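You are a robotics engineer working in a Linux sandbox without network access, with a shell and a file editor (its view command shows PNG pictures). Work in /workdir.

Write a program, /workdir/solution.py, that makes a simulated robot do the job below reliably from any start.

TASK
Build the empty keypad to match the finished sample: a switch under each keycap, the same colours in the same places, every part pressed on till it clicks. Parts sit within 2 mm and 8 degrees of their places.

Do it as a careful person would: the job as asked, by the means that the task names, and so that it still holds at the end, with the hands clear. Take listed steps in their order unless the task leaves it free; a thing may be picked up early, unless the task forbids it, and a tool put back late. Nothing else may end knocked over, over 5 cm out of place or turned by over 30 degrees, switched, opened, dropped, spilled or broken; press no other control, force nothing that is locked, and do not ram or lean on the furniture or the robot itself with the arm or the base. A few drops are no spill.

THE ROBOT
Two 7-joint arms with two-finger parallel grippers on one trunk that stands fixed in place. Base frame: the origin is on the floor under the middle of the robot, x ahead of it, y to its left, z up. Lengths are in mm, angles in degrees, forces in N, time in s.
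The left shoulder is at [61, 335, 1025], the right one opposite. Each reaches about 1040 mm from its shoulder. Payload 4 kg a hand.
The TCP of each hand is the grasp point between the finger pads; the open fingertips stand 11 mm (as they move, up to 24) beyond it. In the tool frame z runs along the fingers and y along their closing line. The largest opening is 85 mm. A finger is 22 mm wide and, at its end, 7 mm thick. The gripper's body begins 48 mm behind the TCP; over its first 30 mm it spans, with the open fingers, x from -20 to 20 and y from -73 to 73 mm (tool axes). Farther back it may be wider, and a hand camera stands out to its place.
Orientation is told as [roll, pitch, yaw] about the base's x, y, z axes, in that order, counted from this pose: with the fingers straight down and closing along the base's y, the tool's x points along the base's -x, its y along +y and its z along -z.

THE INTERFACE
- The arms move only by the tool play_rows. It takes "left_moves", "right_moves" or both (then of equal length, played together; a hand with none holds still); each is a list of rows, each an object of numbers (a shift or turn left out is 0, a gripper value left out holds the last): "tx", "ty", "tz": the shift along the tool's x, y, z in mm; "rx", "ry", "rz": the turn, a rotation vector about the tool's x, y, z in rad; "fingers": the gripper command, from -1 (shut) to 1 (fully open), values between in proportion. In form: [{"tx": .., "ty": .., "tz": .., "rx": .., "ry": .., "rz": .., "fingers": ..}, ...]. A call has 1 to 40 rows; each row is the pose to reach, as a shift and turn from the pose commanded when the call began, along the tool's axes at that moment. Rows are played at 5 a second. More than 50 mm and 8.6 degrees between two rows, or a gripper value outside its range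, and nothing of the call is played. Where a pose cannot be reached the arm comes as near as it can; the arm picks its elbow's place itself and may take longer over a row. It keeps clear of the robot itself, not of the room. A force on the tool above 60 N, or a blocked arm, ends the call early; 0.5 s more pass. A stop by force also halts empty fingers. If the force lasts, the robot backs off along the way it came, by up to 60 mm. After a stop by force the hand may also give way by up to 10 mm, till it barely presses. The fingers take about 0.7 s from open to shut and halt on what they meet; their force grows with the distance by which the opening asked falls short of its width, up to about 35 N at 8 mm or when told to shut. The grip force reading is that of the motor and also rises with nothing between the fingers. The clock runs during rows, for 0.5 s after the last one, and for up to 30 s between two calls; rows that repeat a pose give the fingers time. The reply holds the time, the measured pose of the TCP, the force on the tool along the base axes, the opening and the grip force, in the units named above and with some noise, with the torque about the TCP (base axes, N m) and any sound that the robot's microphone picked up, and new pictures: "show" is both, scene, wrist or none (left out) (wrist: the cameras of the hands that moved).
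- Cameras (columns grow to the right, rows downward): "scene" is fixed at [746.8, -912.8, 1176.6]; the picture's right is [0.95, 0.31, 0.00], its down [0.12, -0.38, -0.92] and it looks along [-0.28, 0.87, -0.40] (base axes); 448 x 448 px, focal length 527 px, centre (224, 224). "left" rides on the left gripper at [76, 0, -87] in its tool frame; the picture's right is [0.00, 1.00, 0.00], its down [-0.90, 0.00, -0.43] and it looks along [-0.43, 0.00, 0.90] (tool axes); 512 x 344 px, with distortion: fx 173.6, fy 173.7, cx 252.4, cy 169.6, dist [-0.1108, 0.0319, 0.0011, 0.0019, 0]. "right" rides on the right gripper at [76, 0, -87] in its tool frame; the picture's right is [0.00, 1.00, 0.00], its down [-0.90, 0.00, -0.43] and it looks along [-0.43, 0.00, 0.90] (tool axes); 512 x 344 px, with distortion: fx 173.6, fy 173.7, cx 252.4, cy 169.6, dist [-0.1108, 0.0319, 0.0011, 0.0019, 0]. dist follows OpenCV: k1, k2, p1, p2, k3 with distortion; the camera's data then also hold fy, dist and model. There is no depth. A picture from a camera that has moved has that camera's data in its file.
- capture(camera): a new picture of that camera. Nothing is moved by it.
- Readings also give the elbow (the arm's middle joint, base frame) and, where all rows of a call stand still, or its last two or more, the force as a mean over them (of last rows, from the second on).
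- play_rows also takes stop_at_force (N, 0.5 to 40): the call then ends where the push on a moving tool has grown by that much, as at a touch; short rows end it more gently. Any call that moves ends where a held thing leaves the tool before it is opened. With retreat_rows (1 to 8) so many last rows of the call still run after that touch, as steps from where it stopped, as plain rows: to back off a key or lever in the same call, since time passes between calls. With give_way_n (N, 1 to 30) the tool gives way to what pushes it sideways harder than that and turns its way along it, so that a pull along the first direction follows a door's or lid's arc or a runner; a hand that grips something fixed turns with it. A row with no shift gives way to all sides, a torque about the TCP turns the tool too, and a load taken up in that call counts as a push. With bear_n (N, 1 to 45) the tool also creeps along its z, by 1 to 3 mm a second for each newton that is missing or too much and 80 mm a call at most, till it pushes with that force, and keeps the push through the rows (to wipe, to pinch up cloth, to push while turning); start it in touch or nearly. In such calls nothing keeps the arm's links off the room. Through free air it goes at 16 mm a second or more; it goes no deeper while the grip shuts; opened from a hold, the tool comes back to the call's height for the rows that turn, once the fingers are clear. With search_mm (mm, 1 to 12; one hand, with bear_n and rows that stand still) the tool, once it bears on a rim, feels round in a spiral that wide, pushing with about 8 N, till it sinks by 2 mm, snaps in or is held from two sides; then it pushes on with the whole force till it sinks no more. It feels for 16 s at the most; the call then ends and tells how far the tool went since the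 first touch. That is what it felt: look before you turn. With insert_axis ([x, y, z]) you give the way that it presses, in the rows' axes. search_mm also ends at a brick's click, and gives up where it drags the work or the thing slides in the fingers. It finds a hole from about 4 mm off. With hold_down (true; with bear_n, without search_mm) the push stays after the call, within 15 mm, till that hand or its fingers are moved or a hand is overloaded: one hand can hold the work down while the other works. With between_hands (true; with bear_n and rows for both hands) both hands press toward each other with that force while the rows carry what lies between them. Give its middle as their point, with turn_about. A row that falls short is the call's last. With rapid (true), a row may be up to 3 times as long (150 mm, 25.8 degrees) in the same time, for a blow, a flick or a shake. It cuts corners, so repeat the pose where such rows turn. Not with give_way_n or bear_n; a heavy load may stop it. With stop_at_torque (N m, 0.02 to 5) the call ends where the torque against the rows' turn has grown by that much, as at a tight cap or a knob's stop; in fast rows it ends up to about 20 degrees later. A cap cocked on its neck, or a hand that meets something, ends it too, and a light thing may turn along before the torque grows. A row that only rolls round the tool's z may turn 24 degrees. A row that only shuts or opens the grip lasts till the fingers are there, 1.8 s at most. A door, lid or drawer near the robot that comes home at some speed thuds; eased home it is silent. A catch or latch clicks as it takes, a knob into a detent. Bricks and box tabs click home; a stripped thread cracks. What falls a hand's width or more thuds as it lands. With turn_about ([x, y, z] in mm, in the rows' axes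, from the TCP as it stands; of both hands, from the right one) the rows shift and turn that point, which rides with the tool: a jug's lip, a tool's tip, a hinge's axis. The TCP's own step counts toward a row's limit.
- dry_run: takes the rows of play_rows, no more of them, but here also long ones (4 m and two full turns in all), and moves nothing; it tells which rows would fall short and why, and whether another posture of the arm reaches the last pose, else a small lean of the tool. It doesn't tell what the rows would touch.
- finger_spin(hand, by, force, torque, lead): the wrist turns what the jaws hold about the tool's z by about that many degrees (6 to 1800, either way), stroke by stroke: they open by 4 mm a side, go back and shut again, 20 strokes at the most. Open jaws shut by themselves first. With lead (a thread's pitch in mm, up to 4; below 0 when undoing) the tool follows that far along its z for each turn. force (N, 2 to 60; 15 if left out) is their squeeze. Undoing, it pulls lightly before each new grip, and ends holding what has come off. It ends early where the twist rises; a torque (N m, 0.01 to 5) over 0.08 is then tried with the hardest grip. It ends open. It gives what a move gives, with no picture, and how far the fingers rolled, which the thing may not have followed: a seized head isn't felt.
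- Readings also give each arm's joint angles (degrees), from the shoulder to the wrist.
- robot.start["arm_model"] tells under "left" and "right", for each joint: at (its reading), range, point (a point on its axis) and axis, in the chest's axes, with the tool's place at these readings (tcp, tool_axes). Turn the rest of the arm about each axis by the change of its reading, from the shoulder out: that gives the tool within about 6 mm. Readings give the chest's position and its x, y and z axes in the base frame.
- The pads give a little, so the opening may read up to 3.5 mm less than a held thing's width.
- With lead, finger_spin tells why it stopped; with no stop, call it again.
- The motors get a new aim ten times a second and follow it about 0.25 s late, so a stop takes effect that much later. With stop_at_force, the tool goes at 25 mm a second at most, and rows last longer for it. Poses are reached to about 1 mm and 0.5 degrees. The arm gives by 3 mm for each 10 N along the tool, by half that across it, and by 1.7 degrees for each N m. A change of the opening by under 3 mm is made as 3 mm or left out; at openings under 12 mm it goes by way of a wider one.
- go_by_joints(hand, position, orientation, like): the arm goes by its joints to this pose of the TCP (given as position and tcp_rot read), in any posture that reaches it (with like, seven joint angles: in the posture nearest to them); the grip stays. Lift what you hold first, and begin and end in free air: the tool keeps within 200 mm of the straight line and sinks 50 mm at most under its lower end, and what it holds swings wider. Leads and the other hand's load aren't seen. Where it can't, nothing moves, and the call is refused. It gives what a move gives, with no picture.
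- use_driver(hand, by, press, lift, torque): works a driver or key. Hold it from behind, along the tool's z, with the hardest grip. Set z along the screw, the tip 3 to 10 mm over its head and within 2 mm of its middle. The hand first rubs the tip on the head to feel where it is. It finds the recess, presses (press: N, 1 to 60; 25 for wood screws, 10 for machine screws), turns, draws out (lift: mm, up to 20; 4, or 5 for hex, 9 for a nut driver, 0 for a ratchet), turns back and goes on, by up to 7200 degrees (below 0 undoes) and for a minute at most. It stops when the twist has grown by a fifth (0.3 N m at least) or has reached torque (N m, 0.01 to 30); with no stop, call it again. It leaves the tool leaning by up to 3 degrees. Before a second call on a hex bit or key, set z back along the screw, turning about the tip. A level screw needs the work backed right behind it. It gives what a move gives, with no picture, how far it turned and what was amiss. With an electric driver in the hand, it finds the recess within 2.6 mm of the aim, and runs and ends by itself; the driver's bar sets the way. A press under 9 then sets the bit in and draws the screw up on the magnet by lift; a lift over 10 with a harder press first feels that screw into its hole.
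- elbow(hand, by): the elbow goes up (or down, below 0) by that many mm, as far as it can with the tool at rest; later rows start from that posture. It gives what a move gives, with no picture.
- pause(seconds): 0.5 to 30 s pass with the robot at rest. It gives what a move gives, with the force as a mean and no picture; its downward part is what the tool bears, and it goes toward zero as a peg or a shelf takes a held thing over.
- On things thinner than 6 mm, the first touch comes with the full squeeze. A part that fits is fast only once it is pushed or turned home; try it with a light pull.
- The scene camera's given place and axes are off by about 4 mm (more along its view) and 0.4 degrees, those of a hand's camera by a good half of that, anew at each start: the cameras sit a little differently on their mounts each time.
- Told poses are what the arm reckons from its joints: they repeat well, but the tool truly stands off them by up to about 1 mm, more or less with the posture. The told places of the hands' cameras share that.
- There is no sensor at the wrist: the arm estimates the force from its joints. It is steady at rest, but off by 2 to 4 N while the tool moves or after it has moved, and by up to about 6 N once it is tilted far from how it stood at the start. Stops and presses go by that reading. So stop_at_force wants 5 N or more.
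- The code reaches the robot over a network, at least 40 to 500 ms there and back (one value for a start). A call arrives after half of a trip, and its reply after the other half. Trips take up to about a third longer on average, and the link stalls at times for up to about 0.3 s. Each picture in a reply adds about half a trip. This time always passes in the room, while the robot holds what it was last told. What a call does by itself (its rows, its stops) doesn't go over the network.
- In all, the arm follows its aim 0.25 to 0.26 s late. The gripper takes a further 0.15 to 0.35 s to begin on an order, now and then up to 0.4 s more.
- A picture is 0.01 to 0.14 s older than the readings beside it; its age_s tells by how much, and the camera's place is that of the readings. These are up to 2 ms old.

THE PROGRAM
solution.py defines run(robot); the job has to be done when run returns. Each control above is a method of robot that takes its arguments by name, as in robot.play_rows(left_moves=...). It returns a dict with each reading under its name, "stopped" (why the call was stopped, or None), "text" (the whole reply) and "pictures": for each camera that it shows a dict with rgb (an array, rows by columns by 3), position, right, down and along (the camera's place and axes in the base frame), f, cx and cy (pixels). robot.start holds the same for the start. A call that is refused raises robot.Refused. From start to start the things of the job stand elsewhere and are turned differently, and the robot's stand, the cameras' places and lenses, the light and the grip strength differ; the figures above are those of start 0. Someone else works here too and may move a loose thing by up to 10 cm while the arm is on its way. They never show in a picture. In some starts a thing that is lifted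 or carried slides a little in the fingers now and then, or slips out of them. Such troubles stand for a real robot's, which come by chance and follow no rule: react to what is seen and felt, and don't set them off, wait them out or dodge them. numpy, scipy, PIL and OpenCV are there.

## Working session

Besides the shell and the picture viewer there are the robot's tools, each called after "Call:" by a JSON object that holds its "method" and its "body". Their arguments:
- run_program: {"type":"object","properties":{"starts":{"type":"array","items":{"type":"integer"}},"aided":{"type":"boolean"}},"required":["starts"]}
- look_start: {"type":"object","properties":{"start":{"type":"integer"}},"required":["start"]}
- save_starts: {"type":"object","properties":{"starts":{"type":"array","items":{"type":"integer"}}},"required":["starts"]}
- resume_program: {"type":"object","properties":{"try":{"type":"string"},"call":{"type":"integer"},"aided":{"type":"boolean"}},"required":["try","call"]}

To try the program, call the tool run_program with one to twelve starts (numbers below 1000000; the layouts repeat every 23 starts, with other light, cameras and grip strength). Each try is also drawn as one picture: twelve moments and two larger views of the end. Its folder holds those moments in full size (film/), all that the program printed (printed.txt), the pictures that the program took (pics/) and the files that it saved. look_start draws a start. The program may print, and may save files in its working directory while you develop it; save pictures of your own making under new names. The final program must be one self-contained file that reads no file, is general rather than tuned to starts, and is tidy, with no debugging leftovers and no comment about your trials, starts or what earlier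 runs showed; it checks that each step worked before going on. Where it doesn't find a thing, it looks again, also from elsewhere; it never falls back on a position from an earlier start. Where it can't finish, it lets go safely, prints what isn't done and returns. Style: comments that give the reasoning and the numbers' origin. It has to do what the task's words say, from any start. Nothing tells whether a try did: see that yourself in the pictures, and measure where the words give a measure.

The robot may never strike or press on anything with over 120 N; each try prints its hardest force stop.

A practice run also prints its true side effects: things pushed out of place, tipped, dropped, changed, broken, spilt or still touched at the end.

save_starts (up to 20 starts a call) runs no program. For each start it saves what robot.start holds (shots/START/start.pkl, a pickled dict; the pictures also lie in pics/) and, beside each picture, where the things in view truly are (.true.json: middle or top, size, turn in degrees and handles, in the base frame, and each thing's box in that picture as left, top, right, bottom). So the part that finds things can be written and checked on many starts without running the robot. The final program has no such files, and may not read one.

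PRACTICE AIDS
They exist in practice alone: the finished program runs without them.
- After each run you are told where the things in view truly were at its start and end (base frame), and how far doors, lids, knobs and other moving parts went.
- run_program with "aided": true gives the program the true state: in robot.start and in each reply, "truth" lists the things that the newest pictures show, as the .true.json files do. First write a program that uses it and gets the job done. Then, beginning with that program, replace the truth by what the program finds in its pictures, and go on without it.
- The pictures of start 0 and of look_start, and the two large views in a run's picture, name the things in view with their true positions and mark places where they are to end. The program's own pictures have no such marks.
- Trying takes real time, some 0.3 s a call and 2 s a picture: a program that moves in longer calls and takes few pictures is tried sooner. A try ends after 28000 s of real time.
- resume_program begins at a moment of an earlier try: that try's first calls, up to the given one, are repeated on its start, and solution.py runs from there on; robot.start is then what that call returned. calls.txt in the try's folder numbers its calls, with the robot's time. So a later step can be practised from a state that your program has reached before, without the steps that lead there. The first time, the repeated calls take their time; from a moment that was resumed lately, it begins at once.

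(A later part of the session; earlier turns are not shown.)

```bash
cd /workdir; cat src/b_find.py src/c_arm.py
```

```text
# ---------------------------------------------------------------------------- finding things

CELL = 1.5                                      # mm per pixel of the maps of the bench
MAP_X, MAP_Y = np.arange(420, 930, CELL), np.arange(-620, 620, CELL)
MAP_GRID = np.stack(np.meshgrid(MAP_X, MAP_Y, indexing="ij"), -1)


def bench_map(views, z):
    """Top view at height z, as tints; NaN where nothing was seen.

    The median over the views drops glare and the hand's shadow, which move with the camera."""
    points = np.dstack([MAP_GRID, np.full(MAP_GRID.shape[:2], z)])
    layers = np.full((len(views), *points.shape), np.nan, np.float32)
    for layer, view in zip(layers, views):
        offset = view.at - points
        steep = np.hypot(offset[..., 0], offset[..., 1]) < 1.2 * offset[..., 2]     # up to 50 degrees' slant
        flat = np.full(MAP_GRID.shape, -9, np.float32)
        flat[steep] = view.project(points[steep])
        clear = cv2.erode(view.clear().astype(np.uint8), np.ones((7, 7), np.uint8))
        seen = cv2.remap(clear, flat, None, cv2.INTER_NEAREST) > 0
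        layer[seen] = view.tint(cv2.remap(view.rgb, flat, None, cv2.INTER_LINEAR,
                                          borderMode=cv2.BORDER_REPLICATE)[seen])
    layers.sort(0)                              # NaN sorts last
    count = np.isfinite(layers).sum(0, keepdims=True)
    middle = [np.take_along_axis(layers, np.maximum(k, 0), 0)[0] for k in ((count - 1) // 2, count // 2)]
    return (middle[0] + middle[1]) / 2


def tint_at(tints, point):
    """Median tint of a map within 4 mm of a point."""
    return np.nanmedian(tints[np.linalg.norm(MAP_GRID - point[:2], axis=2) < 4], 0)


def tint_gap(a, b):
    """How unlike two tints are. Hue counts most, as shade and glare change the brightness."""
    gap = np.asarray(a) - b
    brightness = gap.mean(-1)
    return np.hypot(np.linalg.norm(gap - brightness[..., None], axis=-1), 0.35 * brightness)


def blueness(tints):
    """0 for wood, about 0.5 for white or grey things, more for the blue-grey plates."""
    return tints[..., 2] - tints[..., 0]


def beyond(corners, pose, points):
    """How far points lie outside a rectangle that is given in a keypad's frame."""
    local = (points - pose[:2]) @ turn(pose[2])[:2, :2]
    return np.maximum(local - corners.max(0), corners.min(0) - local).max(-1)


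def find_keypads(views, last=None):
    """Rough poses (x, y, yaw) of the sample and of the keypad to build; None if not both are seen.

    With their last poses given, each is sought near its own, as they come to look alike."""
    plate_map, cap_map = bench_map(views, PLATE_Z + 2), bench_map(views, SAMPLE_TOP - 3)
    plate = np.clip((blueness(plate_map) - 0.25) / 0.35, 0, 1)
    green = np.clip((plate_map[..., 1] - plate_map[..., 0] - 0.35) / 0.25, 0, 1)    # the board in a socket
    vivid = np.clip((np.ptp(cap_map - GREY, axis=2) - 0.6) / 0.4, 0, 1)             # coloured caps
    plate, green, vivid = (np.nan_to_num(m).astype(np.float32) for m in (plate, green, vivid))
    reach = np.arange(-76, 77) * CELL
    grid = np.stack(np.meshgrid(reach, reach, indexing="ij"), -1)
    poses = []
    for k, feature in enumerate((vivid, green if last is None else np.maximum(green, vivid))):
        own = np.ones(plate.shape, np.float32)
        for other in poses or (last or [])[1:]:
            own[beyond(PLATE, other, MAP_GRID) < 5] = 0
        barred = np.linalg.norm(MAP_GRID - last[k][:2], axis=2) > 130 if last else own == 0
        best = (0.3, None)                      # a keypad scores 0.5 or more, other things under 0.3
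        for yaw in np.arange(-180, 180, 3) if last is None else last[k][2] + np.arange(-45, 46, 3):
            outside = beyond(PLATE, np.array([0, 0, yaw]), grid)
            local = grid @ turn(yaw)[:2, :2]
            to_key = np.maximum(*(np.abs(local[..., i, None] - np.unique(KEYS[:, i])).min(2) for i in (0, 1)))
            keys, between = to_key < 6, (to_key > 11) & (outside < -2)
            border = (outside > 4) & (outside < 12)
            # The keys tell which keypad it is; the plate's outline tells where its knobs' end is.
            score = cv2.filter2D(feature * own, -1, np.float32(keys / keys.sum() - between / between.sum()))
            score += cv2.filter2D(plate * own, -1, np.float32(between / between.sum() - border / border.sum())) / 2
            score[barred] = 0
            at = np.unravel_index(score.argmax(), score.shape)
            if score[at] > best[0]:
                best = (score[at], np.array([*MAP_GRID[at], yaw], float))
        if best[1] is None:
            return None
        poses.append(best[1])
    return poses


def on_pad(pose, local, z=PLATE_Z):
    """A place on a keypad's plate, in the base frame."""
    return np.asarray(local) @ turn(pose[2]).T + [pose[0], pose[1], z]


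def sight_keys(view, pose, built, z):
    """Fit whatever each key in view now shows. Gives {key: sighting}, good and bad."""
    sightings = {}
    for key, place in enumerate(on_pad(pose, KEYS, z)):
        kind = built[key] or "socket"
        if view.slant(place) < 48:
            sighting = Sighting(view, kind, place + SEAT[kind] * UP, pose[2])
            if sighting.in_view:
                sightings[key] = sighting
    return sightings


def locate_pad(view, pose, built, z=PLATE_Z, near=None, tolerance=1.2):
    """The keypad's pose from one picture, truest near a point; the keys that agree; how many don't."""
    for attempt in range(3):
        seen = sight_keys(view, pose, built, z)
        good = [key for key in seen if seen[key].misfit < 0.45]
        if len(good) < 2:
            return pose, {}, len(seen)
        feet = np.array([seen[key].foot for key in good])[:, :2]
        weights = 1 / np.hypot(1, np.linalg.norm(feet - (view.at if near is None else near)[:2], axis=1) / 45)

        def misses(x):
            return on_pad(x, KEYS[good])[:, :2] - feet

        before = pose
        pose = least_squares(lambda x: np.r_[(misses(x) * weights[:, None]).ravel(), 0.05 * (x[2] - before[2])],
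                             pose, loss="soft_l1", f_scale=0.2).x
        if np.linalg.norm(pose - before) < 1.5:     # else the fits began too far off: do them again
            break
    agreed = {key: seen[key] for key, miss in zip(good, misses(pose)) if np.linalg.norm(miss) < tolerance}
    return pose, agreed, len(seen) - len(agreed)


def confirm_pad(views, rough, built, z):
    """A keypad's pose from the shapes of its keys; None if too few of them are found.

    The rows repeat, so a rough pose may be a whole key off: the one that explains most keys wins."""
    views = sorted(views, key=lambda view: view.slant(on_pad(rough, [0, 0, 0], z)))[:4]
    best = (5, None)
    for shift in (0, -25, 25):
        guess = np.r_[on_pad(rough, [0, shift, 0])[:2], rough[2]]
        found = [locate_pad(view, guess, built, z, tolerance=2.5) for view in views]
        count = len({key for pose, agreed, others in found for key in agreed})
        if count > best[0]:
            best = (count, max(found, key=lambda one: len(one[1]))[0])
    return best[1]


def calibrate(views, pose):
    """Mount errors of the hand cameras and the empty keypad's pose, from its sockets in all views.

    views: {hand: its views}. Gives None if a camera saw too few sockets."""
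    errors = {hand: np.zeros(6) for hand in views}
    for attempt in range(2):                    # the second round finds sockets that the first missed
        marks = []
        for hand, own in views.items():
            for view in own:
                agreed = locate_pad(view, pose, [None] * len(KEYS))[1]
                if len(agreed) >= 4:
                    marks.append((hand, view, list(agreed), view.project([s.foot for s in agreed.values()])))

        def misses(x):
            errors.update(zip(views, x[3:].reshape(-1, 6)))
            # Mounts are off by about 3 mm and 0.3 degrees; the fits by about 0.2 px.
            gaps = [x[3:] / np.tile([3, 3, 3, 0.3, 0.3, 0.3], len(views))]
            for hand, view, keys, pixels in marks:
                view.correct(errors[hand])
                gaps.append((view.project(on_pad(x, KEYS[keys])) - pixels).ravel() / 0.2)
            return np.concatenate(gaps)

        found = least_squares(misses, np.concatenate([pose, *errors.values()]), loss="soft_l1").x
        misses(found)
        pose = found[:3]
        for hand, own in views.items():
            for view in own:
                view.correct(errors[hand])
    if min(sum(mark[0] == hand for mark in marks) for hand in views) < 3:
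        return None
    return pose, errors


def disc(radius):
    """A round mask for the maps; the radius in mm."""
    steps = np.arange(-int(radius / CELL), int(radius / CELL) + 1) * CELL
    return np.uint8(np.hypot(steps, steps[:, None]) <= radius)


def spots(tints, sample, pad):
    """Places where a map shows a part-sized patch that is unlike the wood round it."""
    odd = np.clip(np.nan_to_num(tint_gap(tints, 0), nan=1) / 0.35, 0, 1).astype(np.float32)
    keypads = (beyond(CARD, sample, MAP_GRID) < 3) | (beyond(PLATE, pad, MAP_GRID) < 3)
    odd[keypads] = 1
    small = cv2.morphologyEx(odd, cv2.MORPH_TOPHAT, disc(18))      # drops the floor and all large things
    score = cv2.filter2D(small, -1, np.float32(disc(8)) / disc(8).sum())
    peaks = (score == cv2.dilate(score, disc(13))) & (score > 0.22)
    return MAP_GRID[peaks][np.argsort(-score[peaks])]


class Part:
    """A loose part; if it is tilted, its top points along its yaw."""

    def __init__(self, kind, foot, yaw, tilt, tint, misfit=0.0):
        self.kind, self.foot, self.yaw, self.tilt, self.tint, self.misfit = kind, foot, yaw, tilt, tint, misfit


def coloured_right(sightings, kind, tilt):
    """The fit is blind to colours, but a switch's solids fit any square thing and a hole any glint."""
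    def step(solid, other):
        return np.mean([s.tint(solid) - s.tint(other) for s in sightings], 0)

    if kind == "switch" and tilt:
        return step(1, 0).mean() > 0.4          # the housing is brighter than the base
    if kind == "switch":
        return step(2, 1) @ [1, -1, 0] > 0.12   # the slider is redder than the housing
    return (kind, tilt) != ("knob", 180) or step(0, 1).mean() > 0.25


def fit_part(views, kind, tilt, foot):
    """A part of this kind and tilt, fitted in each of the views; None if it doesn't fit."""
    seen = []
    for view in views:
        seen.append(Sighting(view, kind, foot, tilt=tilt))
        if min(s.misfit for s in seen) > 0.5:
            break
    seen = sorted((s for s in seen if s.misfit < 0.5), key=lambda s: s.misfit)
    if not seen or len(seen) < len(views) - 1 or not coloured_right(seen, kind, tilt):
        return None
    yaw, feet = seen[0].yaw, np.array([s.foot for s in seen])
    # Views agree on the place only if the shape's height is right.
    misfit = np.mean([s.misfit for s in seen]) + 0.03 * feet.std(0).sum() + 0.1 * (len(views) - len(seen))
    if kind == "knob":                          # with its facets it has more freedom to fit other things
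        misfit += 0.02 if tilt == 180 else 0.05
    return Part(kind, feet.mean(0), yaw, tilt, np.median([s.tint() for s in seen], 0), misfit)


def identify(views, foot, again=True):
    """The part that rests near this place, from the three steepest views of it; or None."""
    views = [view for view in sorted(views, key=lambda view: view.slant(foot))
             if view.slant(foot) < 58 and Patch(view, ring(22, 5) + foot, 4).seen > 0.9]
    steep = [view for view in views[:3] if view.slant(foot) < 50]
    found = []
    for kind, tilt in sorted(SHAPES, key=lambda shape: shape[1] % 180):
        if tilt % 180 and any(part.misfit < 0.12 for part in found):
            break
        found += filter(None, [fit_part(steep, kind, tilt, foot)])
    part = min(found, key=lambda part: part.misfit, default=None)
    if part and again and part.misfit > 0.2 and np.linalg.norm(part.foot - foot) > 3:
        return identify(views, part.foot, again=False)
    if part is None or part.misfit + 0.1 * (len(steep) == 1) > 0.42:
        return None
    if part.tilt % 180:                         # its two ends differ most in slanting views
        misfits = np.array([[Sighting(view, part.kind, part.foot, part.yaw + half, part.tilt).misfit
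                             for half in (0, 180)] for view in views])
        part.yaw += 180 * misfits[misfits.max(1) < 1].sum(0).argmin()
    return part


def find_parts(views, sample, pad):
    parts, tried = [], []
    for spot in spots(bench_map(views, TABLE + 11), sample, pad):
        if all(np.linalg.norm(spot - other) > 10 for other in tried):
            parts += filter(None, [identify(views, np.r_[spot, TABLE])])
            tried.append(spot)
    parts.sort(key=lambda part: part.misfit)
    return [part for k, part in enumerate(parts)
            if all(np.linalg.norm(part.foot - other.foot) > 10 for other in parts[:k])]


# ---------------------------------------------------------------------------- the arms

TRAVEL_Z = TABLE + 62       # of the nib: a held part then clears the sample's knobs by 5 mm or more


class Setback(Exception):
    """A step didn't work out; the job goes on after a new look at the bench."""


class Arm:
    """One arm: moves given for the nib of its fingers, its readings and its camera."""

    def __init__(self, robot, hand):
        self.robot, self.hand = robot, hand
        self.side = 1 if hand == "left" else -1
        self.mount_error = np.zeros(6)
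        model = robot.start["arm_model"][hand]
        joints = np.array(model["point"])
        self.shoulder = np.array(robot.start["chest position"]) + [*joints[0, :2], joints[1, 2]]
        self.hand_length = np.linalg.norm(joints[5] - model["tcp"])
        self.rest_at = np.array([440.0, 500.0 * self.side, 960.0])      # off the bench, out of the other's way
        self.azimuth, self.lean, self.resting = 0.0, 15.0, False
        self.clicks = 0
        self.note(robot.start)

    def note(self, reply):
        self.at = np.array(reply[self.hand + "_position"], float)
        self.axes = Rotation.from_euler("xyz", reply[self.hand + "_tcp_rot"], degrees=True).as_matrix() @ FINGERS_DOWN
        self.nib = self.at + self.axes @ NIB
        # The tool's y is level in all poses used, so two angles tell how it stands.
        azimuth = np.degrees(np.arctan2(self.axes[0, 1], -self.axes[1, 1]))
        lean = np.degrees(np.arctan2(self.axes[2, 0], -self.axes[2, 2]))
        if np.hypot(azimuth - self.azimuth, lean - self.lean) > 3:      # else keep the angles asked for
            self.azimuth, self.lean = azimuth, lean
        self.width = reply[self.hand + "_width"]
        self.force = np.array(reply[self.hand + "_contact_force"], float)
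        self.stopped = reply["stopped"]
        self.clicks += any(line.startswith("heard") and ("snap" in line or "click" in line)
                           for line in reply["text"].splitlines())
        return reply

    def reaches(self, nib, azimuth, lean):
        wrist = nib - leaning(azimuth, lean) @ (NIB + [0, 0, self.hand_length]) - self.shoulder
        sideways = wrap(azimuth - np.degrees(np.arctan2(wrist[1], wrist[0])))
        # The elbow's range of 2 to 145 degrees puts the wrist 300 to 735 mm from the shoulder;
        # the wrist's ranges don't let the fingers point back at the robot.
        return 325 < np.linalg.norm(wrist) < 727 and abs(sideways) < 125 and abs(azimuth) < 140

    def play(self, rows, **options):
        return self.note(self.robot.play_rows(**{self.hand + "_moves": rows}, **options))

    def rows_to(self, nib, azimuth, lean, step):
        """Rows that take the nib along a straight line while the tool turns evenly."""
        swing = np.array([azimuth - self.azimuth, lean - self.lean])
        count = int(max(1, np.linalg.norm(nib - self.nib) / step + 0.99, np.linalg.norm(swing) / 6 + 0.99))
        shares = np.arange(1, count + 1) / count
        if count > 2:                           # half steps at both ends start and stop it softly
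            shares = np.r_[(np.arange(count) + 0.5) / count, 1]
        rows = []
        for share in shares:
            axes = leaning(*([self.azimuth, self.lean] + share * swing))
            at = self.nib + share * (nib - self.nib) - axes @ NIB
            values = np.r_[self.axes.T @ (at - self.at), np.radians(spin_of(self.axes.T @ axes))]
            rows.append(dict(zip(("tx", "ty", "tz", "rx", "ry", "rz"), values.tolist())))
        return rows

    def move(self, nib, azimuth=None, lean=None, width=None, step=30, **options):
        """Move through free air; a setback if the hand doesn't get there."""
        nib = np.asarray(nib, float)
        azimuth, lean = self.azimuth if azimuth is None else azimuth, self.lean if lean is None else lean
        rows = self.rows_to(nib, azimuth, lean, step)
        if len(rows) > 40:                      # a call takes 40 rows at most
            self.move((self.nib + nib) / 2, (self.azimuth + azimuth) / 2, (self.lean + lean) / 2, width, step)
            return self.move(nib, azimuth, lean, width, step, **options)
        self.resting = False
        self.play(rows if width is None else [dict(row, fingers=width / 42.5 - 1) for row in rows], **options)
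        miss = np.linalg.norm(np.r_[self.nib - nib, spin_of(self.axes.T @ leaning(azimuth, lean))])
        if self.stopped or miss > 5:
            raise Setback(f"the {self.hand} hand didn't get to {nib.round()}: {self.stopped or 'out of reach'}")
        self.azimuth, self.lean = azimuth, lean

    def rise(self):
        if self.nib[2] < TRAVEL_Z - 3:
            self.move([*self.nib[:2], TRAVEL_Z], step=15)

    def can_move(self, nib, azimuth, lean):
        """Whether the joints allow the move from the present posture, and 50 mm down from its end."""
        rows = self.rows_to(nib, azimuth, lean, 30)
        rows = rows[::-1][::len(rows) // 39 + 1][::-1] + self.rows_to(nib - 50 * UP, azimuth, lean, 30)[-1:]
        return "fall short" not in self.robot.dry_run(**{self.hand + "_moves": rows})["text"]

    def travel(self, place, azimuth, lean, width=None, z=TRAVEL_Z):
        """Go over a place, keeping above all that stands on the bench."""
        self.rise()
        nib = np.r_[place[:2], z]
        if not self.can_move(nib, azimuth, lean):
            # The posture drifts from move to move. It is set anew high over the bench's bare front.
            high = np.array([min(self.nib[0], 620), self.nib[1], TABLE + 140])
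            self.play(self.rows_to(high, self.azimuth, self.lean, 30))
            self.take_posture([min(nib[0], 620), nib[1], high[2]], azimuth, lean)
        self.move(nib, azimuth, lean, width)

    def shift(self, *offsets, **options):
        """Rows that shift the commanded pose by these offsets in the base frame."""
        self.play([dict(zip(("tx", "ty", "tz"), (self.axes.T @ offset).tolist())) for offset in offsets], **options)

    def settle(self, nib):
        """Bring the nib exactly over a point nearby.

        The arm ignores changes of under 1 mm, so each correction rides on a short hop."""
        for attempt in range(5):
            miss = nib - self.nib
            if np.hypot(*miss[:2]) < 0.3:
                break
            miss *= 1 if attempt == 0 else 0.7
            self.shift(miss + 4 * UP, miss, miss)

    def touch_down(self, depth):
        """Go straight down until the tool touches; tells whether it did."""
        self.free_force = self.force            # the reading's offset, while nothing is touched
        self.shift(*[-d * UP for d in np.linspace(0, depth, int(depth / 2) + 2)[1:]], stop_at_force=5)
        return bool(self.stopped)

    def load(self):
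        return self.force - self.free_force

    def bear(self, force, wiggle=0.0):
        """One step towards a purely vertical push of this many N.

        The arm is a spring of about 2.7 N/mm along its length and 1.25 N/mm across, so a push
        commanded straight down would also shove the loose keypad away."""
        along = (self.nib - self.shoulder) / np.linalg.norm(self.nib - self.shoulder)
        excess = (self.load() - force * UP) * [0.6, 0.6, 1]
        offset = excess / 1.25 + (1 / 2.7 - 1 / 1.25) * (excess @ along) * along
        circle = [offset + wiggle * heading(angle) for angle in range(0, 720, 90)] if wiggle else []
        self.shift(offset, *circle, offset, offset)

    def unload(self):
        for attempt in range(5):
            self.bear(0)
            if np.abs(self.load()).max() < 3:
                break

    def fingers(self, width):
        self.play([{"fingers": width / 42.5 - 1}])

    def look(self):
        """A picture at rest: it is up to 0.14 s older than the pose that comes with it."""
        reply = self.play([{}, {}], show="wrist")
        return View(reply["pictures"][self.hand], self.at, self.axes, self.width, self.mount_error)

    def take_posture(self, nib, azimuth, lean):
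        """Swing into the working posture: elbow up, the rolling joints in the middle of their ranges."""
        axes = leaning(azimuth, lean)
        angles = Rotation.from_matrix(axes @ FINGERS_DOWN).as_euler("xyz", degrees=True)
        self.note(self.robot.go_by_joints(hand=self.hand, position=(nib - axes @ NIB).tolist(),
                                          orientation=angles.tolist(), like=[0, 25, 0, 100, 0, 45, 0]))
        self.azimuth, self.lean = azimuth, lean

    def rest(self):
        if not self.resting:
            if self.nib[2] < self.rest_at[2]:
                self.travel(self.rest_at, 0, 15, z=self.rest_at[2])
            self.take_posture(self.rest_at, 0, 15)
            self.resting = True
```

```bash
cd /workdir; cat src/d_job.py
```

```text
# ---------------------------------------------------------------------------- the job

# With the fingers straight down the keypad is out of reach. At this lean it isn't, the fingers
# pass on both sides of a row of keys, and the camera looks straight down on the nib.
LEAN = 45
LEANS = (60, 45, 30, 15, 0, -15, -30)           # beyond these the body or the camera nears the bench
ROUNDS = 25

# Per kind, in mm: its width as the fingers read it and the nib's height over its foot; over the plate:
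# the foot's height on first touch when the aim is off, the height under which it has entered,
# and the height of the face that is pressed.
WIDTH = {"switch": 15.4, "cap": 17.6, "knob": 20.8}
GRIP = {"switch": 6.5, "cap": 2.2, "knob": 5.0}
RIM = {"switch": 0.0, "cap": 10.5, "knob": 15.0}
ENTERED = {"switch": -3.2, "cap": 8.9, "knob": 8.0}
FACE = {"switch": 7.0, "cap": 18.0, "knob": 19.0}

# Offsets of the aim for one try after another; the lead-ins catch a part from about 1 mm off.
NUDGES = [(0, 0), (0, 0), (0.8, 0), (-0.8, 0), (0, 0.8), (0, -0.8)]


def nib_for(part, azimuth, lean):
    """Where the nib goes to grip a part; the more upright the fingers, the farther behind its middle.

    With the fingers leaning back, the pads' other corner is the lowest."""
    height = (2.5 if part.tilt else GRIP[part.kind]) + 22 * np.sin(np.radians(max(0, -lean)))
    return part.foot + height * UP - 11 * (1 - min(lean, LEAN) / LEAN) * heading(azimuth)


def righting(part, azimuth, lean):
    """For a part gripped like this: the lean that brings it nearest to upright, and the tilt then left."""
    upright = lean + (part.tilt if abs(wrap(azimuth - part.yaw)) < 90 else -part.tilt)
    return min(((other, wrap(upright - other)) for other in LEANS), key=lambda way: abs(way[1]))


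def gripper_points(width):
    """Points all over the gripper, from the nib, in the tool frame."""
    blocks = gripper_blocks(width)
    share = np.linspace(0, 1, 3)[:, None, None, None]
    faces = np.concatenate(blocks[:, ::2] + share * (blocks[:, 1::2] - blocks[:, ::2]))
    edges = np.concatenate(faces[:, ::2] + share * (faces[:, 1::2] - faces[:, ::2]))
    return (edges[:, 0] + np.linspace(0, 1, 7)[:, None, None] * (edges[:, 1] - edges[:, 0])).reshape(-1, 3) - NIB


class Held:
    """A part in the fingers, as it was gripped."""

    def __init__(self, arm, part):
        self.arm, self.part = arm, part
        self.hang = arm.nib[2] - part.foot[2]   # from the nib down to the foot
        self.middle = arm.axes.T @ (part.foot + MIDDLE[part.kind] * UP - arm.nib)
        self.righted = righting(part, arm.azimuth, arm.lean)

    def lost(self):
        return self.arm.width < WIDTH[self.part.kind] - 7


class Job:
    def __init__(self, robot):
        self.robot = robot
        self.arms = [Arm(robot, "left"), Arm(robot, "right")]
        self.sample = self.pad = self.wanted = None
        self.parts = []
        self.built = [None] * len(PLACES)       # the last part that clicked in at each place
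        self.held = None
        self.failed = []                        # (hand, foot, azimuth, lean)
        self.misses = [0] * len(PLACES)
        self.refused = []                       # (place, tint): went on there, but wouldn't click

    # ------------------------------------------------------------------------ looking

    def use(self, arm):
        for other in self.arms:
            if other is not arm:
                other.rest()

    def survey(self, attempt):
        """Picture the whole bench, each time from slightly other places, and find all things anew."""
        dx, dy, z = [(0, 0, 85), (-25, 55, 100), (15, -45, 75)][attempt % 3]
        views = {}
        for arm in self.arms:
            self.use(arm)
            views[arm.hand] = []
            for x, y in ((510, 400), (510, 230), (510, 60), (665, 60), (665, 230), (665, 400)):
                arm.travel([x + dx, (y + dy) * arm.side], 0, 15, width=85, z=TABLE + z)
                views[arm.hand].append(arm.look())
        all_views = sum(views.values(), [])
        poses = find_keypads(all_views, None if self.sample is None else [self.sample, self.pad])
        if poses is None:
            raise Setback("the two keypads are not to be seen")
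        if self.pad is None:
            self.calibrate(views, poses[1])
            poses = find_keypads(all_views, [poses[0], self.pad]) or poses
        sample = confirm_pad(all_views, poses[0], ["cap"] * len(KEYS), SAMPLE_Z)
        pad = confirm_pad(all_views, poses[1], self.built, PLATE_Z)
        if sample is None or pad is None:
            raise Setback("the keypads' keys are not seen well enough")
        self.sample, self.pad = sample, pad
        if self.wanted is None:
            colours = bench_map(all_views, SAMPLE_TOP)
            self.wanted = [tint_at(colours, place) for place in on_pad(sample, PLACES)]
        self.parts = find_parts(all_views, self.sample, self.pad)

    def calibrate(self, views, pad):
        """Add views of the empty keypad from other sides, which tell a camera's error from its place."""
        more = {hand: list(own) for hand, own in views.items()}
        for arm in self.arms[::-1]:
            self.use(arm)
            for azimuth, lean in ((arm.side * 45, 30), (0, 45), (-arm.side * 90, 45)):
                nib = np.r_[pad[:2], TABLE + 75] - 60 * heading(azimuth)
                for step in range(40):
                    if arm.reaches(nib, azimuth, lean):
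                        arm.travel(nib, azimuth, lean, z=nib[2])
                        more[arm.hand].append(arm.look())
                        break
                    nib[:2] += 0.02 * (arm.shoulder - nib)[:2]
        found = calibrate(more, pad)
        if found is None:
            raise Setback("the empty keypad's sockets are not seen well enough")
        self.pad = found[0]
        for arm in self.arms:
            arm.mount_error = found[1][arm.hand]

    # ------------------------------------------------------------------------ planning

    def open_places(self, kind):
        places = range(len(KEYS), len(PLACES)) if kind == "knob" else range(len(KEYS))
        return [k for k in places if self.built[k] == ("switch" if kind == "cap" else None)]

    def pairs(self, kind):
        """Which loose part may go to which open place."""
        parts, places = [part for part in self.parts if part.kind == kind], self.open_places(kind)
        if kind == "switch" or not parts or not places:
            return [(part, place) for part in parts for place in places]
        gaps = np.array([[tint_gap(part.tint, self.wanted[place]) + part.misfit / 4
                          + sum(k == place and tint_gap(part.tint, tint) < 0.1 for k, tint in self.refused) / 5
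                          for place in places] for part in parts])
        # Matching all at once settles near colours such as orange and red.
        return [(parts[i], places[j]) for i, j in zip(*linear_sum_assignment(np.minimum(gaps, 0.8)))
                if gaps[i, j] < 0.8]

    def clearance(self, nib, azimuth, lean, width, part):
        """The gripper's least distance from the keypads and the parts other than this one."""
        points = nib + gripper_points(width) @ leaning(azimuth, lean).T
        boxes = [(PLATE, self.pad, PLATE_Z), (FITTINGS, self.pad, PLATE_Z + 20), (CARD, self.sample, TABLE + 7),
                 (PLATE, self.sample, PLATE_Z + 7), (FITTINGS, self.sample, SAMPLE_TOP + 4)]
        boxes += [(np.array([[-10, -10], [10, 10]]), np.r_[other.foot[:2], other.yaw], TABLE + 18)
                  for other in self.parts if other is not part and np.linalg.norm(other.foot - nib) < 80]
        gap = min(np.maximum(beyond(box, pose, points[:, :2]), points[:, 2] - top).min() for box, pose, top in boxes)
        # Other people's things stand at the back of the bench, so the hand keeps to the front.
        return gap, max(0, points[:, 0].max() - self.pad[0] - 80)

    def handling(self, part, arm, nib, azimuth, lean):
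        """The cost of having the fingers round a part in this way, and their opening."""
        if not (arm.reaches(nib, azimuth, lean) and arm.reaches(np.r_[nib[:2], TRAVEL_Z], azimuth, lean)):
            return np.inf, 0
        for opening in WIDTH[part.kind] + np.array([12, 6]):
            gap, intrusion = self.clearance(nib, azimuth, lean, opening, part)
            if gap > 2.5:
                break
        failures = sum(hand == arm.hand and np.linalg.norm(at - part.foot) < 15
                       and abs(turned - azimuth) + abs(leant - lean) < 10 for hand, at, turned, leant in self.failed)
        return (100 * max(0, 2.5 - gap) + 2 * max(0, 8 - gap) + 10 * intrusion + 60 * failures
                + abs(azimuth + 50 * arm.side) / 10), opening

    def grips(self, part, arms, leans):
        """Ways to pick a part up, the best first: (cost, arm, azimuth, lean, opening)."""
        ways = []
        for azimuth in wrap(part.yaw + np.arange(0, 360, 180 if part.tilt % 180 else 15 if part.kind == "knob" else 90)):
            for lean in leans:
                # A tipped part falls upright from 30 degrees; one on its head needs two turns.
                unturned = abs(righting(part, azimuth, lean)[1]) - 90 * (part.tilt > 120)
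                awkward = abs(lean - LEAN) / 10 + max(0, unturned) / 5 + max(0, unturned - 30) * 2
                for arm in arms:
                    cost, opening = self.handling(part, arm, nib_for(part, azimuth, lean), azimuth, lean)
                    if cost < np.inf:
                        ways.append((cost + awkward, arm, azimuth, lean, opening))
        return sorted(ways, key=lambda way: way[0])

    def approach(self, arm, place):
        """The azimuth, along the rows, from which this arm reaches a place; None if it doesn't."""
        site = on_pad(self.pad, PLACES[place])
        return next((azimuth for azimuth in wrap(self.pad[2] - arm.side * np.array([90, -90]))
                     if all(arm.reaches(site + z * UP, azimuth, LEAN) for z in (0, 45))), None)

    def free_spots(self, near, room, but=None):
        """Bare places on the front of the bench, the nearest first."""
        grid = MAP_GRID[::8, ::8].reshape(-1, 2)
        free = (grid[:, 0] > 545) & (grid[:, 0] < self.pad[0] + 40) & (np.abs(grid[:, 1]) < 330)
        free &= (beyond(PLATE, self.pad, grid) > room - 10) & (beyond(CARD, self.sample, grid) > room - 10)
        for part in self.parts:
            free &= (np.linalg.norm(grid - part.foot[:2], axis=1) > room) | (part is but)
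        return [np.r_[spot, TABLE] for spot in sorted(grid[free], key=lambda spot: np.linalg.norm(spot - near[:2]))]

    def next_step(self):
        """Fit one part, or bring one within reach. Knobs go on before the caps hide the switches,
        which are the best landmarks."""
        pairs = next(filter(None, map(self.pairs, ("switch", "knob", "cap"))), None)
        if pairs is None:
            raise Setback("the parts still needed are not to be seen")
        ways = {part: [] if part.tilt else self.grips(part, self.arms, [LEAN]) for part in dict(pairs)}
        able = {place: [arm for arm in self.arms if self.approach(arm, place) is not None] for part, place in pairs}
        # Places that only one arm reaches get the first choice of parts; changing arms takes time.
        direct = [(way[0] + 30 * way[1].resting + 50 * len(able[place]) + part.misfit * 50 + place, part, place, way)
                  for part, place in pairs for way in ways[part] if way[1] in able[place] and way[0] < 50]
        if direct:
            part, place, way = min(direct, key=lambda choice: choice[0])[1:]
            self.pick(part, way)
            self.install(place)
            return
        relays = [(way, part, place) for part, place in pairs if able[place]
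                  for way in self.grips(part, self.arms, LEANS)[:1]]
        if not relays:
            raise Setback("the parts or places left are out of reach")
        way, part, place = min(relays, key=lambda choice: choice[0][0])
        self.pick(part, way)
        self.put_down(able[place])
        if part.tilt:
            raise Setback(f"a tipped {part.kind} has been turned, and may have fallen either way")

    # ------------------------------------------------------------------------ handling

    def pick(self, part, way):
        """Look at the part from close by and lift it."""
        arm, azimuth, lean, opening = way[1:]
        self.use(arm)
        self.failed.append((arm.hand, part.foot, azimuth, lean))       # struck off again when it works
        arm.travel(nib_for(part, azimuth, lean), azimuth, lean, width=45)
        seen = fit_part([arm.look()], part.kind, part.tilt, part.foot)
        if (seen is None or seen.misfit > max(part.misfit + 0.12, 0.33)
                or (part.kind == "cap" and tint_gap(seen.tint, part.tint) > 0.35)):
            raise Setback(f"a {part.kind} is no longer where it was")
        if part.tilt % 180 or part.kind != "knob":
            swing = wrap(seen.yaw - part.yaw, 180 if part.tilt % 180 else 90)
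            part.yaw, azimuth = part.yaw + swing, azimuth + swing
        part.foot = seen.foot
        nib = nib_for(part, azimuth, lean)
        arm.move(nib + 22 * UP, azimuth, width=opening, step=15)
        arm.move(nib, step=5, stop_at_force=8)
        arm.fingers(0)
        if abs(arm.width - WIDTH[part.kind]) > 1.3:
            raise Setback(f"the fingers shut to {arm.width:.1f} mm on a {part.kind}")
        self.parts.remove(part)
        self.failed.pop()
        self.held = Held(arm, part)
        arm.rise()

    def check_grip(self):
        if self.held.lost():
            raise Setback(f"the {self.held.part.kind} slipped out")

    def landings(self, takers):
        """Ways to put the held part down so that it can be taken again: (it then, nib, azimuth, opening)."""
        arm, part = self.held.arm, self.held.part
        lean, left = self.held.righted
        tilt = min(TILTS[part.kind], key=lambda tilt: abs(tilt - abs(left)))
        for spot in self.free_spots((arm.nib + np.r_[self.pad[0] - 120, self.pad[1], TABLE]) / 2, 45):
            for azimuth in arm.side * np.array([-60, -90, -30, 0, 30, 60, 90]):
                landed = Part(part.kind, spot, azimuth + 180 * (left < 0), tilt, part.tint)
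                nib = spot + MIDDLE[part.kind] * UP - leaning(azimuth, lean) @ self.held.middle
                cost, opening = self.handling(landed, arm, nib, azimuth, lean)
                onward = cost < 20 and self.grips(landed, *((self.arms, LEANS) if tilt else (takers, [LEAN])))
                if onward and onward[0][0] < 25:
                    yield landed, nib, azimuth, opening

    def put_down(self, takers):
        """Put the held part on a bare spot, as upright as the hand can turn it, for one of these arms."""
        arm, lean = self.held.arm, self.held.righted[0]
        for landed, nib, azimuth, opening in self.landings(takers):
            break
        else:
            raise Setback("there is no room to put a part down")
        self.failed.append((arm.hand, landed.foot, azimuth, lean))
        arm.travel(nib, azimuth, lean)
        arm.move([*nib[:2], TABLE + 24], step=15)
        arm.touch_down(28)
        self.check_grip()
        arm.fingers(opening)
        self.held = None
        self.failed.pop()
        self.parts.append(landed)
        arm.rise()

    def sight_held(self, place):
        """From the nib to the held part's foot, seen against bare wood with the hand turned as it will fit it."""
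        arm, part = self.held.arm, self.held.part
        site, azimuth = on_pad(self.pad, PLACES[place]), self.approach(arm, place)
        spot = next(spot for spot in self.free_spots(site, 36) if arm.reaches(np.r_[spot[:2], TRAVEL_Z], azimuth, LEAN))
        arm.travel(spot, azimuth, LEAN)
        view = arm.look()
        self.check_grip()
        foot, misfit = fit_held(view, part.kind, arm.nib - self.held.hang * UP, turn(azimuth))
        return foot - arm.nib

    def sight_place(self, arm, place):
        """Where a place is now: the keypad is loose. The picture is taken from just behind it,
        so that it shares the errors of the camera and the arm with that of the held part."""
        for behind in (26, 60):
            azimuth, site = self.approach(arm, place), on_pad(self.pad, PLACES[place])
            arm.travel(site - behind * heading(azimuth), azimuth, LEAN)
            pose, agreed, others = locate_pad(arm.look(), self.pad, self.built, near=site)
            if len(agreed) >= 2 and others <= len(agreed) / 3:
                self.pad = pose
                return on_pad(pose, PLACES[place])
        raise Setback("the keypad is not where it was")

    def install(self, place):
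        arm, part, hang = self.held.arm, self.held.part, self.held.hang
        kind, clicks = part.kind, arm.clicks
        to_foot = self.sight_held(place)
        site = self.sight_place(arm, place)
        over = site + [*NUDGES[self.misses[place] % len(NUDGES)], RIM[kind] + 4] - to_foot
        arm.move([*over[:2], arm.nib[2]], self.approach(arm, place))
        arm.move(over, step=10)
        arm.settle(over)
        arm.touch_down(RIM[kind] - SEAT[kind] + 12)
        self.check_grip()

        def foot():
            return arm.nib[2] - hang - PLATE_Z

        for force in (5, 8, 8, 11, 14):         # a light push and a wiggle ease it down the lead-in
            if foot() > SEAT[kind] + 2.3 - (kind == "cap") and arm.clicks == clicks:
                arm.bear(force, wiggle=1.5)
        entered = foot() < ENTERED[kind]
        for force in (14, 20, 26):
            if entered and foot() > SEAT[kind] - 1.5 and arm.clicks == clicks:     # lower: it slides in the grip
                arm.bear(force)
        arm.unload()
        if not entered and arm.clicks == clicks:
            # It missed, or has shifted in the fingers; a new grip sets both right.
            self.misses[place] += 1
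            self.put_down([arm])
            return
        arm.fingers(WIDTH[kind] + 7)
        self.held = None
        if arm.clicks == clicks:
            self.press_home(arm, site + FACE[kind] * UP)
        if arm.clicks == clicks:
            self.refused.append((place, part.tint))
            self.take_off(arm, part, site)
            raise Setback(f"a {kind} went on but would not click")
        self.built[place] = kind
        arm.rise()

    def press_home(self, arm, face):
        """Press from above: the grip passes on only 15 to 25 N, and a click may take 45."""
        clicks = arm.clicks
        arm.move([*arm.nib[:2], face[2] + 12], step=8)
        arm.fingers(7)                          # the fingertips straddle a switch's stem
        arm.move(face + 8 * UP)
        arm.touch_down(14)
        for force in (18, 28, 36, 44, 51, 51):
            if arm.clicks == clicks:
                arm.bear(force)
        arm.unload()

    def take_off(self, arm, part, site):
        part.foot, part.yaw = site + SEAT[part.kind] * UP, arm.azimuth
        arm.move([*site[:2], PLATE_Z + 28], step=8)
        arm.fingers(WIDTH[part.kind] + 8)
        arm.move(nib_for(part, arm.azimuth, LEAN) + UP, step=5, stop_at_force=8)
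        arm.fingers(0)
        self.held = Held(arm, part)

    def recover(self):
        """After a setback: nothing in the hands, and both clear of the bench."""
        if self.held and not self.held.lost():
            self.put_down(self.arms)
        self.held = None
        for arm in self.arms:
            if arm.nib[2] < TRAVEL_Z - 3 and arm.width > 5:
                arm.fingers(arm.width + 4)
            arm.rise()

    def missing(self):
        return ([f"switch {k + 1}" for k in self.open_places("switch")]
                + [f"cap {k + 1}" for k in range(len(KEYS)) if self.built[k] != "cap"]
                + [f"knob {k + 1 - len(KEYS)}" for k in self.open_places("knob")])

    def build(self, attempt):
        self.recover()
        self.survey(attempt)
        for step in range(3 * len(PLACES)):
            if self.missing():
                self.next_step()

    def withdraw(self):
        self.recover()
        for arm in self.arms:
            arm.rest()


def worked(robot, action, *arguments):
    try:
        action(*arguments)
    except (Setback, robot.Refused) as setback:
        print("Setback:", setback)
        return False
    return True


def run(robot):
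    job = Job(robot)
    worked(robot, job.withdraw)
    for attempt in range(ROUNDS):
        if job.missing():
            worked(robot, job.build, attempt)
    any(worked(robot, job.withdraw) for attempt in range(4))
    print("Not done: " + ", ".join(job.missing()) if job.missing() else "Done: every part clicked into its place.")
```

```bash
cd /workdir; cat src/z_dev.py; cat dev.py; cat t_cls.py; cat ed.py; cat x_tip.py; ls; ls runs; ls shots | head -50
```

```text
# ---- development only
import pickle, traceback, time as _time
np.set_printoptions(suppress=True, linewidth=220, precision=2)
LOG = []; OUT = open('exp.txt', 'w'); CALLS = [0]
def P(*x): print(*x, file=OUT, flush=True)
_print = print
def print(*x, **k):
    _print(*x, **k)
    if 'file' not in k: _print('!!', *x, file=OUT, flush=True)
def hook(cls, name, before=None, after=None):
    f = getattr(cls, name) if cls else globals()[name]
    def g(*a, **k):
        if before: before(*a, **k)
        r = f(*a, **k)
        if after: after(r, *a, **k)
        return r
    if cls: setattr(cls, name, g)
    else: globals()[name] = g
def _noted(r, a, reply):
    a.reply = reply; CALLS[0] += 1
    h = [l for l in reply['text'].splitlines() if l.startswith('heard') or (l.startswith('stopped') and 'as much as was asked' not in l)]
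    if h: P('      [call %d t=%.0f]' % (CALLS[0]-2, reply['time_s']), h, a.nib, a.width)
hook(Arm, 'note', after=_noted)
def _looked(v, a):
    import sys
    r = a.reply; tag = sys._getframe(2).f_code.co_name
    LOG.append(dict(pic=r['pictures'][a.hand], width=a.width, hand=a.hand, tag=tag, truth=r.get('truth'), at=a.at, axes=a.axes, err=a.mount_error, built=list(JOB[0].built), pad=JOB[0].pad, call=CALLS[0]-2, held=JOB[0].held and JOB[0].held.part.kind, hang=JOB[0].held and JOB[0].held.hang, sample=JOB[0].sample))
hook(Arm, 'look', after=_looked)
JOB = [None]; SITE = [np.zeros(3)]
hook(Job, '__init__', before=lambda j, r: JOB.__setitem__(0, j))
hook(Arm, 'take_posture', after=lambda r, a, nib, az, lean: nib is not a.rest_at and P('   REPOSE', a.hand, np.array(nib), az, lean, a.reply[a.hand + '_joint angles']))
def _surveyed(r, j, n):
    P('survey', n, 'pad', j.pad, 'sample', j.sample, 'err', [a.mount_error for a in j.arms], 'call', CALLS[0]-2)
    for k in ('switch', 'cap', 'knob'): P('  ', k, ' '.join('(%.0f,%.0f %s%.2f)' % (*p.foot[:2], 't%d ' % p.tilt if p.tilt else '', p.misfit) for p in j.parts if p.kind == k))
hook(Job, 'survey', after=_surveyed)
hook(Job, 'pick', before=lambda j, p, w: P('pick', p.kind, p.foot[:2], '%.0f t%d' % (p.yaw, p.tilt), w[1].hand, 'cost %.0f az %.0f lean %.0f open %.0f' % (w[0], *w[2:5]), 'call', CALLS[0]-2, 'pic', len(LOG)),
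     after=lambda r, j, p, w: P('   picked', p.foot[:2], 'misfit %.2f' % FP[0].misfit, 'w', w[1].width, 'hang %.1f' % j.held.hang))
FP = [None]
hook(None, 'fit_part', after=lambda r, *a: FP.__setitem__(0, r))
hook(Job, 'put_down', after=lambda r, j, *a, **k: P('   put down', j.parts[-1].foot, 'yaw', j.parts[-1].yaw, 'tilt', j.parts[-1].tilt))
hook(None, 'fit_held', after=lambda r, v, kind, foot, *a, **k: P('   held', (r[0]-foot), *['%.2f' % x for x in r[1:]]))
def _sited(r, j, a, place): SITE[0] = r; P('   place', place, 'pad', j.pad, LAST[0])
LAST = [None]
hook(None, 'locate_pad', after=lambda r, *a, **k: LAST.__setitem__(0, (len(r[1]), r[2], '%.2f' % max([s.misfit for s in r[1].values()] + [0]))))
hook(Job, 'sight_place', after=_sited)
OFF = [np.zeros(3)]
hook(Job, 'sight_held', after=lambda r, *a, **k: OFF.__setitem__(0, r))
def _st(a): return '%s F%s' % (np.round(a.nib + (OFF[0] if JOB[0].held else 0) - SITE[0], 1), np.round(a.load(), 0))
hook(Arm, 'touch_down', after=lambda r, a, d: P('    touch', _st(a)))
hook(Arm, 'bear', after=lambda r, a, f, **k: P('     bear', f, _st(a)))
ROUNDS = 10
TIMES = {'look': [0, 0], 'move': [0, 0], 'sim': [0, 0]}
_play = Arm.play
def _timed(self, rows, **o):
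    t = _time.time(); r = _play(self, rows, **o); e = TIMES['look' if 'show' in o else 'move']; e[0] += 1; e[1] += _time.time() - t
    return r
Arm.play = _timed
T0 = _time.time()
hook(Job, 'next_step', before=lambda j: P('  time wall %.0f cpu %.0f sim %.0f' % (_time.time()-T0, _time.process_time(), max(a.reply['time_s'] for a in j.arms)), [(k, v[0], round(v[1])) for k, v in TIMES.items()]))
_run = run
def run(robot):
    try: _run(robot)
    except Exception: P(traceback.format_exc()); raise
    finally:
        for c in LOG: c['pic'] = {k: v for k, v in c['pic'].items()}
        pickle.dump(LOG, open('log.pkl', 'wb'))
import pickle, time, glob, sys, os, json
for f in ('a_geom','b_fit','b_find'): exec(open(f'/workdir/src/{f}.py').read())
from util import sheet
np.set_printoptions(suppress=True, linewidth=200, precision=2)
def loadv(d):
    L=pickle.load(open(d+'/log.pkl','rb')); out=[]
    for c in L:
        v=View(c['pic'],c['at'],c['axes'],c['width'],np.array(c.get('err',np.zeros(6)))); v.hand=c['hand']; v.tag=c['tag']; v.truth=c['truth']; v.rec=c; out.append(v)
    return out
def truth(V):
    T={}
    for v in V:
        t=v.truth or []
        for x in (t['things'] if isinstance(t,dict) else t): T[(x['name'],tuple(x['centre']))]=x
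    return list(T.values())
from dev import *
from multiprocessing import Pool
def sets():
    out=[]
    for d,idx in (('014_start1',0),('014_start1',4),('014_start2',0),('014_start3',0),('014_start4',0),('015_start3',1),('015_start3',2)):
        V=loadv('runs/'+d); err={v.hand:v.rec['err'] for v in V[20:]}
        for v in V: v.correct(err.get(v.hand,v.rec['err']))
        S=[v for v in V if v.tag=='survey'][12*idx:12*idx+12]; out.append((d,idx,S))
    return out
SETS=sets()
FP=[]
import dev
_fp=dev.fit_part
def fp(*a): FP.append(_fp(*a)); return FP[-1]
dev.fit_part=fp
def work(i):
    d,idx,S=SETS[i]; T=truth(S); lines=[]; tried=[]
    s,p=find_keypads(S) if idx==0 else find_keypads(S,list(find_keypads([x for x in SETS if x[0][-1]==d[-1]][0][2])))
    t0=time.process_time()
    for spot in spots(bench_map(S,TABLE+11),s,p):
        foot=np.r_[spot,TABLE]
        views=[v for v in sorted(S,key=lambda v:v.slant(foot)) if v.slant(foot)<50 and Patch(v,ring(22,5)+foot,4).seen>0.9][:3]
        if any(np.linalg.norm(spot-o)<10 for o in tried): continue
        tried.append(spot); FP.clear(); b=identify(S,foot); r=sorted(filter(None,FP),key=lambda p:p.misfit)
        if not b: continue
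        tr=[x for x in T if np.linalg.norm(np.array(x['centre'][:2])-r[0].foot[:2])<6]
        name=tr[0]['name'].replace('keycap','').replace('key ','')+str(tr[0]['tilt']) if tr else '?'
        if tr and tr[0]['tilt']==0 and r[0].tilt==0 and r[0].misfit<0.17 and (len(r)<2 or r[1].misfit-r[0].misfit>0.035): continue
        lines.append('   %-9s (%.0f,%.0f) n%d y%.0f '%(name,*r[0].foot[:2],len(views),r[0].yaw)+' '.join('%s%d %.2f'%(p.kind[0],p.tilt,p.misfit) for p in r[:4]))
    return '%s %d cpu %.0f\n'%(d,idx,time.process_time()-t0)+'\n'.join(lines)
with Pool(2) as P: print('\n'.join(P.map(work,range(len(SETS)),1)))
def sub(f,a,b,n=1):
    f='/workdir/src/'+f+'.py'
    s=open(f).read(); assert s.count(a)>=1,(f,a); assert n==0 or s.count(a)==n,(f,a,s.count(a)); open(f,'w').write(s.replace(a,b))
def between(f,a,b,new):
    """replace from the start of a up to (not including) b"""
    f='/workdir/src/'+f+'.py'
    s=open(f).read(); assert s.count(a)==1,(a,s.count(a)); i=s.index(a); j=len(s) if b is None else s.index(b,i+1); open(f,'w').write(s[:i]+new+s[j:])

# experiment: lay parts on their side and on their head, and picture them
def tip(job, part, want):
    """pick with the steepest turn backwards, and lay down at the wanted tilt"""
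    ways = [w for w in job.grips(part, job.arms, [60]) if part.tilt == 0 or abs(wrap(w[2] - part.yaw)) > 90]
    if not ways: P('no way'); return None
    if not job.pick(part, ways[0]): P('pick false'); return None
    job.righted = (-30, -want)
    job.put_down(job.arms)
    return job.parts[-1]
def shots(job, part):
    arm = job.arms[0] if not job.arms[0].resting else job.arms[1]
    for az, lean in ((-50 * arm.side, 45), (0, 15), (-90*arm.side, -15)):
        try:
            arm.travel(nib_for(part, az, lean), az, lean, width=45); v = arm.look()
            P('   shot', len(LOG)-1, [(k, t, '%.2f' % p.misfit, '%.0f' % p.yaw, (p.foot-part.foot)[:2]) for k, t in SHAPES if k == part.kind for p in [fit_part([v], k, t, part.foot)] if p])
        except Setback as e: P('!!', e)
def build(job):
    JOB[0] = job
    for arm in job.arms: arm.take_posture()
    job.survey(0)
    todo = []
    for kind, n in (('switch', 2), ('cap', 4), ('knob', 2)):
        todo += [(p, 1 + i % 2) for i, p in enumerate(sorted([p for p in job.parts if p.kind == kind and p.misfit < 0.37], key=lambda p: p.foot[0])[:n])]
    for part, times in todo:
        try:
            for k in range(times):
                part = tip(job, part, TILTS[part.kind][k + 1])
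                if part is None: break
                shots(job, part)
        except (Setback, job.robot.Refused) as e:
            P('!!', e); job.recover()
    for n in (0, 1):
        try: job.survey(n)
        except Setback as e: P('!!', e)
Job.build = build
__pycache__
dev.py
ed.py
fit0.py
g.npy
lib0.py
main.py
mk.sh
pics
runs
shots
solution.py
src
src_v1
start0
t_a.py
t_cls.py
t_dim.py
t_f.py
t_h.py
t_i.py
t_k.py
t_kin.py
t_m.py
t_mask.py
t_mos.py
t_pad.py
t_pad2.py
t_s.py
util.py
v
x_sw.py
x_tip.py
002_start1
003_start0
004_start0
005_start0
006_start0
007_start0
007_start2
007_start3
008_start0
009_start0
010_start0
011_start0
012_start0
013_start0
014_start1
014_start2
014_start3
014_start4
015_start0
015_start3
016_start0
017_start1
017_start10
017_start11
017_start5
017_start6
017_start7
017_start8
017_start9
0
1
10
11
2
3
4
5
6
7
8
9
```

```bash
cd /workdir; cat util.py; ls runs/017_start6 runs/017_start6/film; grep -n "!!\|survey" runs/017_start*/exp.txt | cut -c1-170 | grep '!!'
```

```text
import numpy as np, cv2, pickle, json
from PIL import Image
def project(cam, P):
    P=np.asarray(P,float); d=P-np.asarray(cam['position'])
    z=d@np.asarray(cam['along']); x=d@np.asarray(cam['right'])/z; y=d@np.asarray(cam['down'])/z
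    if cam.get('dist') is not None:
        k1,k2,p1,p2,k3=cam['dist']; r2=x*x+y*y; g=1+k1*r2+k2*r2*r2+k3*r2**3
        x,y=x*g+2*p1*x*y+p2*(r2+2*x*x), y*g+p1*(r2+2*y*y)+2*p2*x*y
    return np.stack([cam['f']*x+cam['cx'],cam.get('fy',cam['f'])*y+cam['cy']],-1)
def ortho(cam,x0,x1,y0,y1,z,res,off=0.5):
    xs=np.arange(x1,x0,-res); ys=np.arange(y1,y0,-res)
    X,Y=np.meshgrid(xs,ys,indexing='ij')
    uv=project(cam,np.stack([X,Y,np.full_like(X,z)],-1)).astype(np.float32)-off
    return cv2.remap(cam['rgb'],uv[...,0],uv[...,1],cv2.INTER_CUBIC)
def load(p):
    c=json.load(open(p[:-4]+'.json')); c['rgb']=np.array(Image.open(p).convert('RGB')); return c
def sheet(ims,n,fn):
    h=max(i.shape[0] for i in ims); w=max(i.shape[1] for i in ims)
    o=np.zeros((h*((len(ims)+n-1)//n),w*n,3),np.uint8)
    for k,i in enumerate(ims): o[(k//n)*h:(k//n)*h+i.shape[0],(k%n)*w:(k%n)*w+i.shape[1]]=i
    Image.fromarray(o).save(fn)
runs/017_start6:
calls.txt
exp.txt
film
film.png
log.pkl
pics
printed.txt
solution.py

runs/017_start6/film:
00_0s.png
01_36s.png
02_93s.png
03_167s.png
04_268s.png
05_370s.png
06_585s.png
07_802s.png
08_988s.png
09_1154s.png
10_1441s.png
11_1599s.png
runs/017_start1/exp.txt:84:!! Setback: the fingers shut to 0.0 mm on a switch
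runs/017_start1/exp.txt:235:!! Done: every part clicked into its place.
runs/017_start10/exp.txt:65:!! Setback: the fingers shut to 0.0 mm on a switch
runs/017_start10/exp.txt:187:!! Setback: the right hand didn't get to [717.  45. 812.]: stopped in row 2 (right hand): the held thing left the tool; the commanded pose is
runs/017_start10/exp.txt:258:!! Done: every part clicked into its place.
runs/017_start11/exp.txt:7:!! Setback: the fingers shut to 0.0 mm on a switch
runs/017_start11/exp.txt:225:!! Done: every part clicked into its place.
runs/017_start5/exp.txt:235:!! Done: every part clicked into its place.
runs/017_start6/exp.txt:9:!! Setback: the left hand didn't get to [768. 148. 812.]: stopped in row 4 (left hand): the held thing left the tool; the commanded pose is now 
runs/017_start6/exp.txt:106:!! Setback: a tipped switch has been turned, and may have fallen either way
runs/017_start6/exp.txt:150:!! Setback: the right hand didn't get to [672.  28. 812.]: stopped in row 9 (right hand): the held thing left the tool; the commanded pose is 
runs/017_start6/exp.txt:191:!! Setback: a cap is no longer where it was
runs/017_start6/exp.txt:272:!! Setback: the parts still needed are not to be seen
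runs/017_start6/exp.txt:278:!! Setback: the parts still needed are not to be seen
runs/017_start6/exp.txt:284:!! Setback: the parts still needed are not to be seen
runs/017_start6/exp.txt:290:!! Setback: the parts still needed are not to be seen
runs/017_start6/exp.txt:296:!! Setback: the parts still needed are not to be seen
runs/017_start6/exp.txt:302:!! Setback: the parts still needed are not to be seen
runs/017_start6/exp.txt:303:!! Not done: knob 2
runs/017_start7/exp.txt:174:!! Setback: a cap is no longer where it was
runs/017_start7/exp.txt:231:!! Done: every part clicked into its place.
runs/017_start8/exp.txt:38:!! Setback: the fingers shut to 0.0 mm on a switch
runs/017_start8/exp.txt:242:!! Done: every part clicked into its place.
runs/017_start9/exp.txt:233:!! Done: every part clicked into its place.
```

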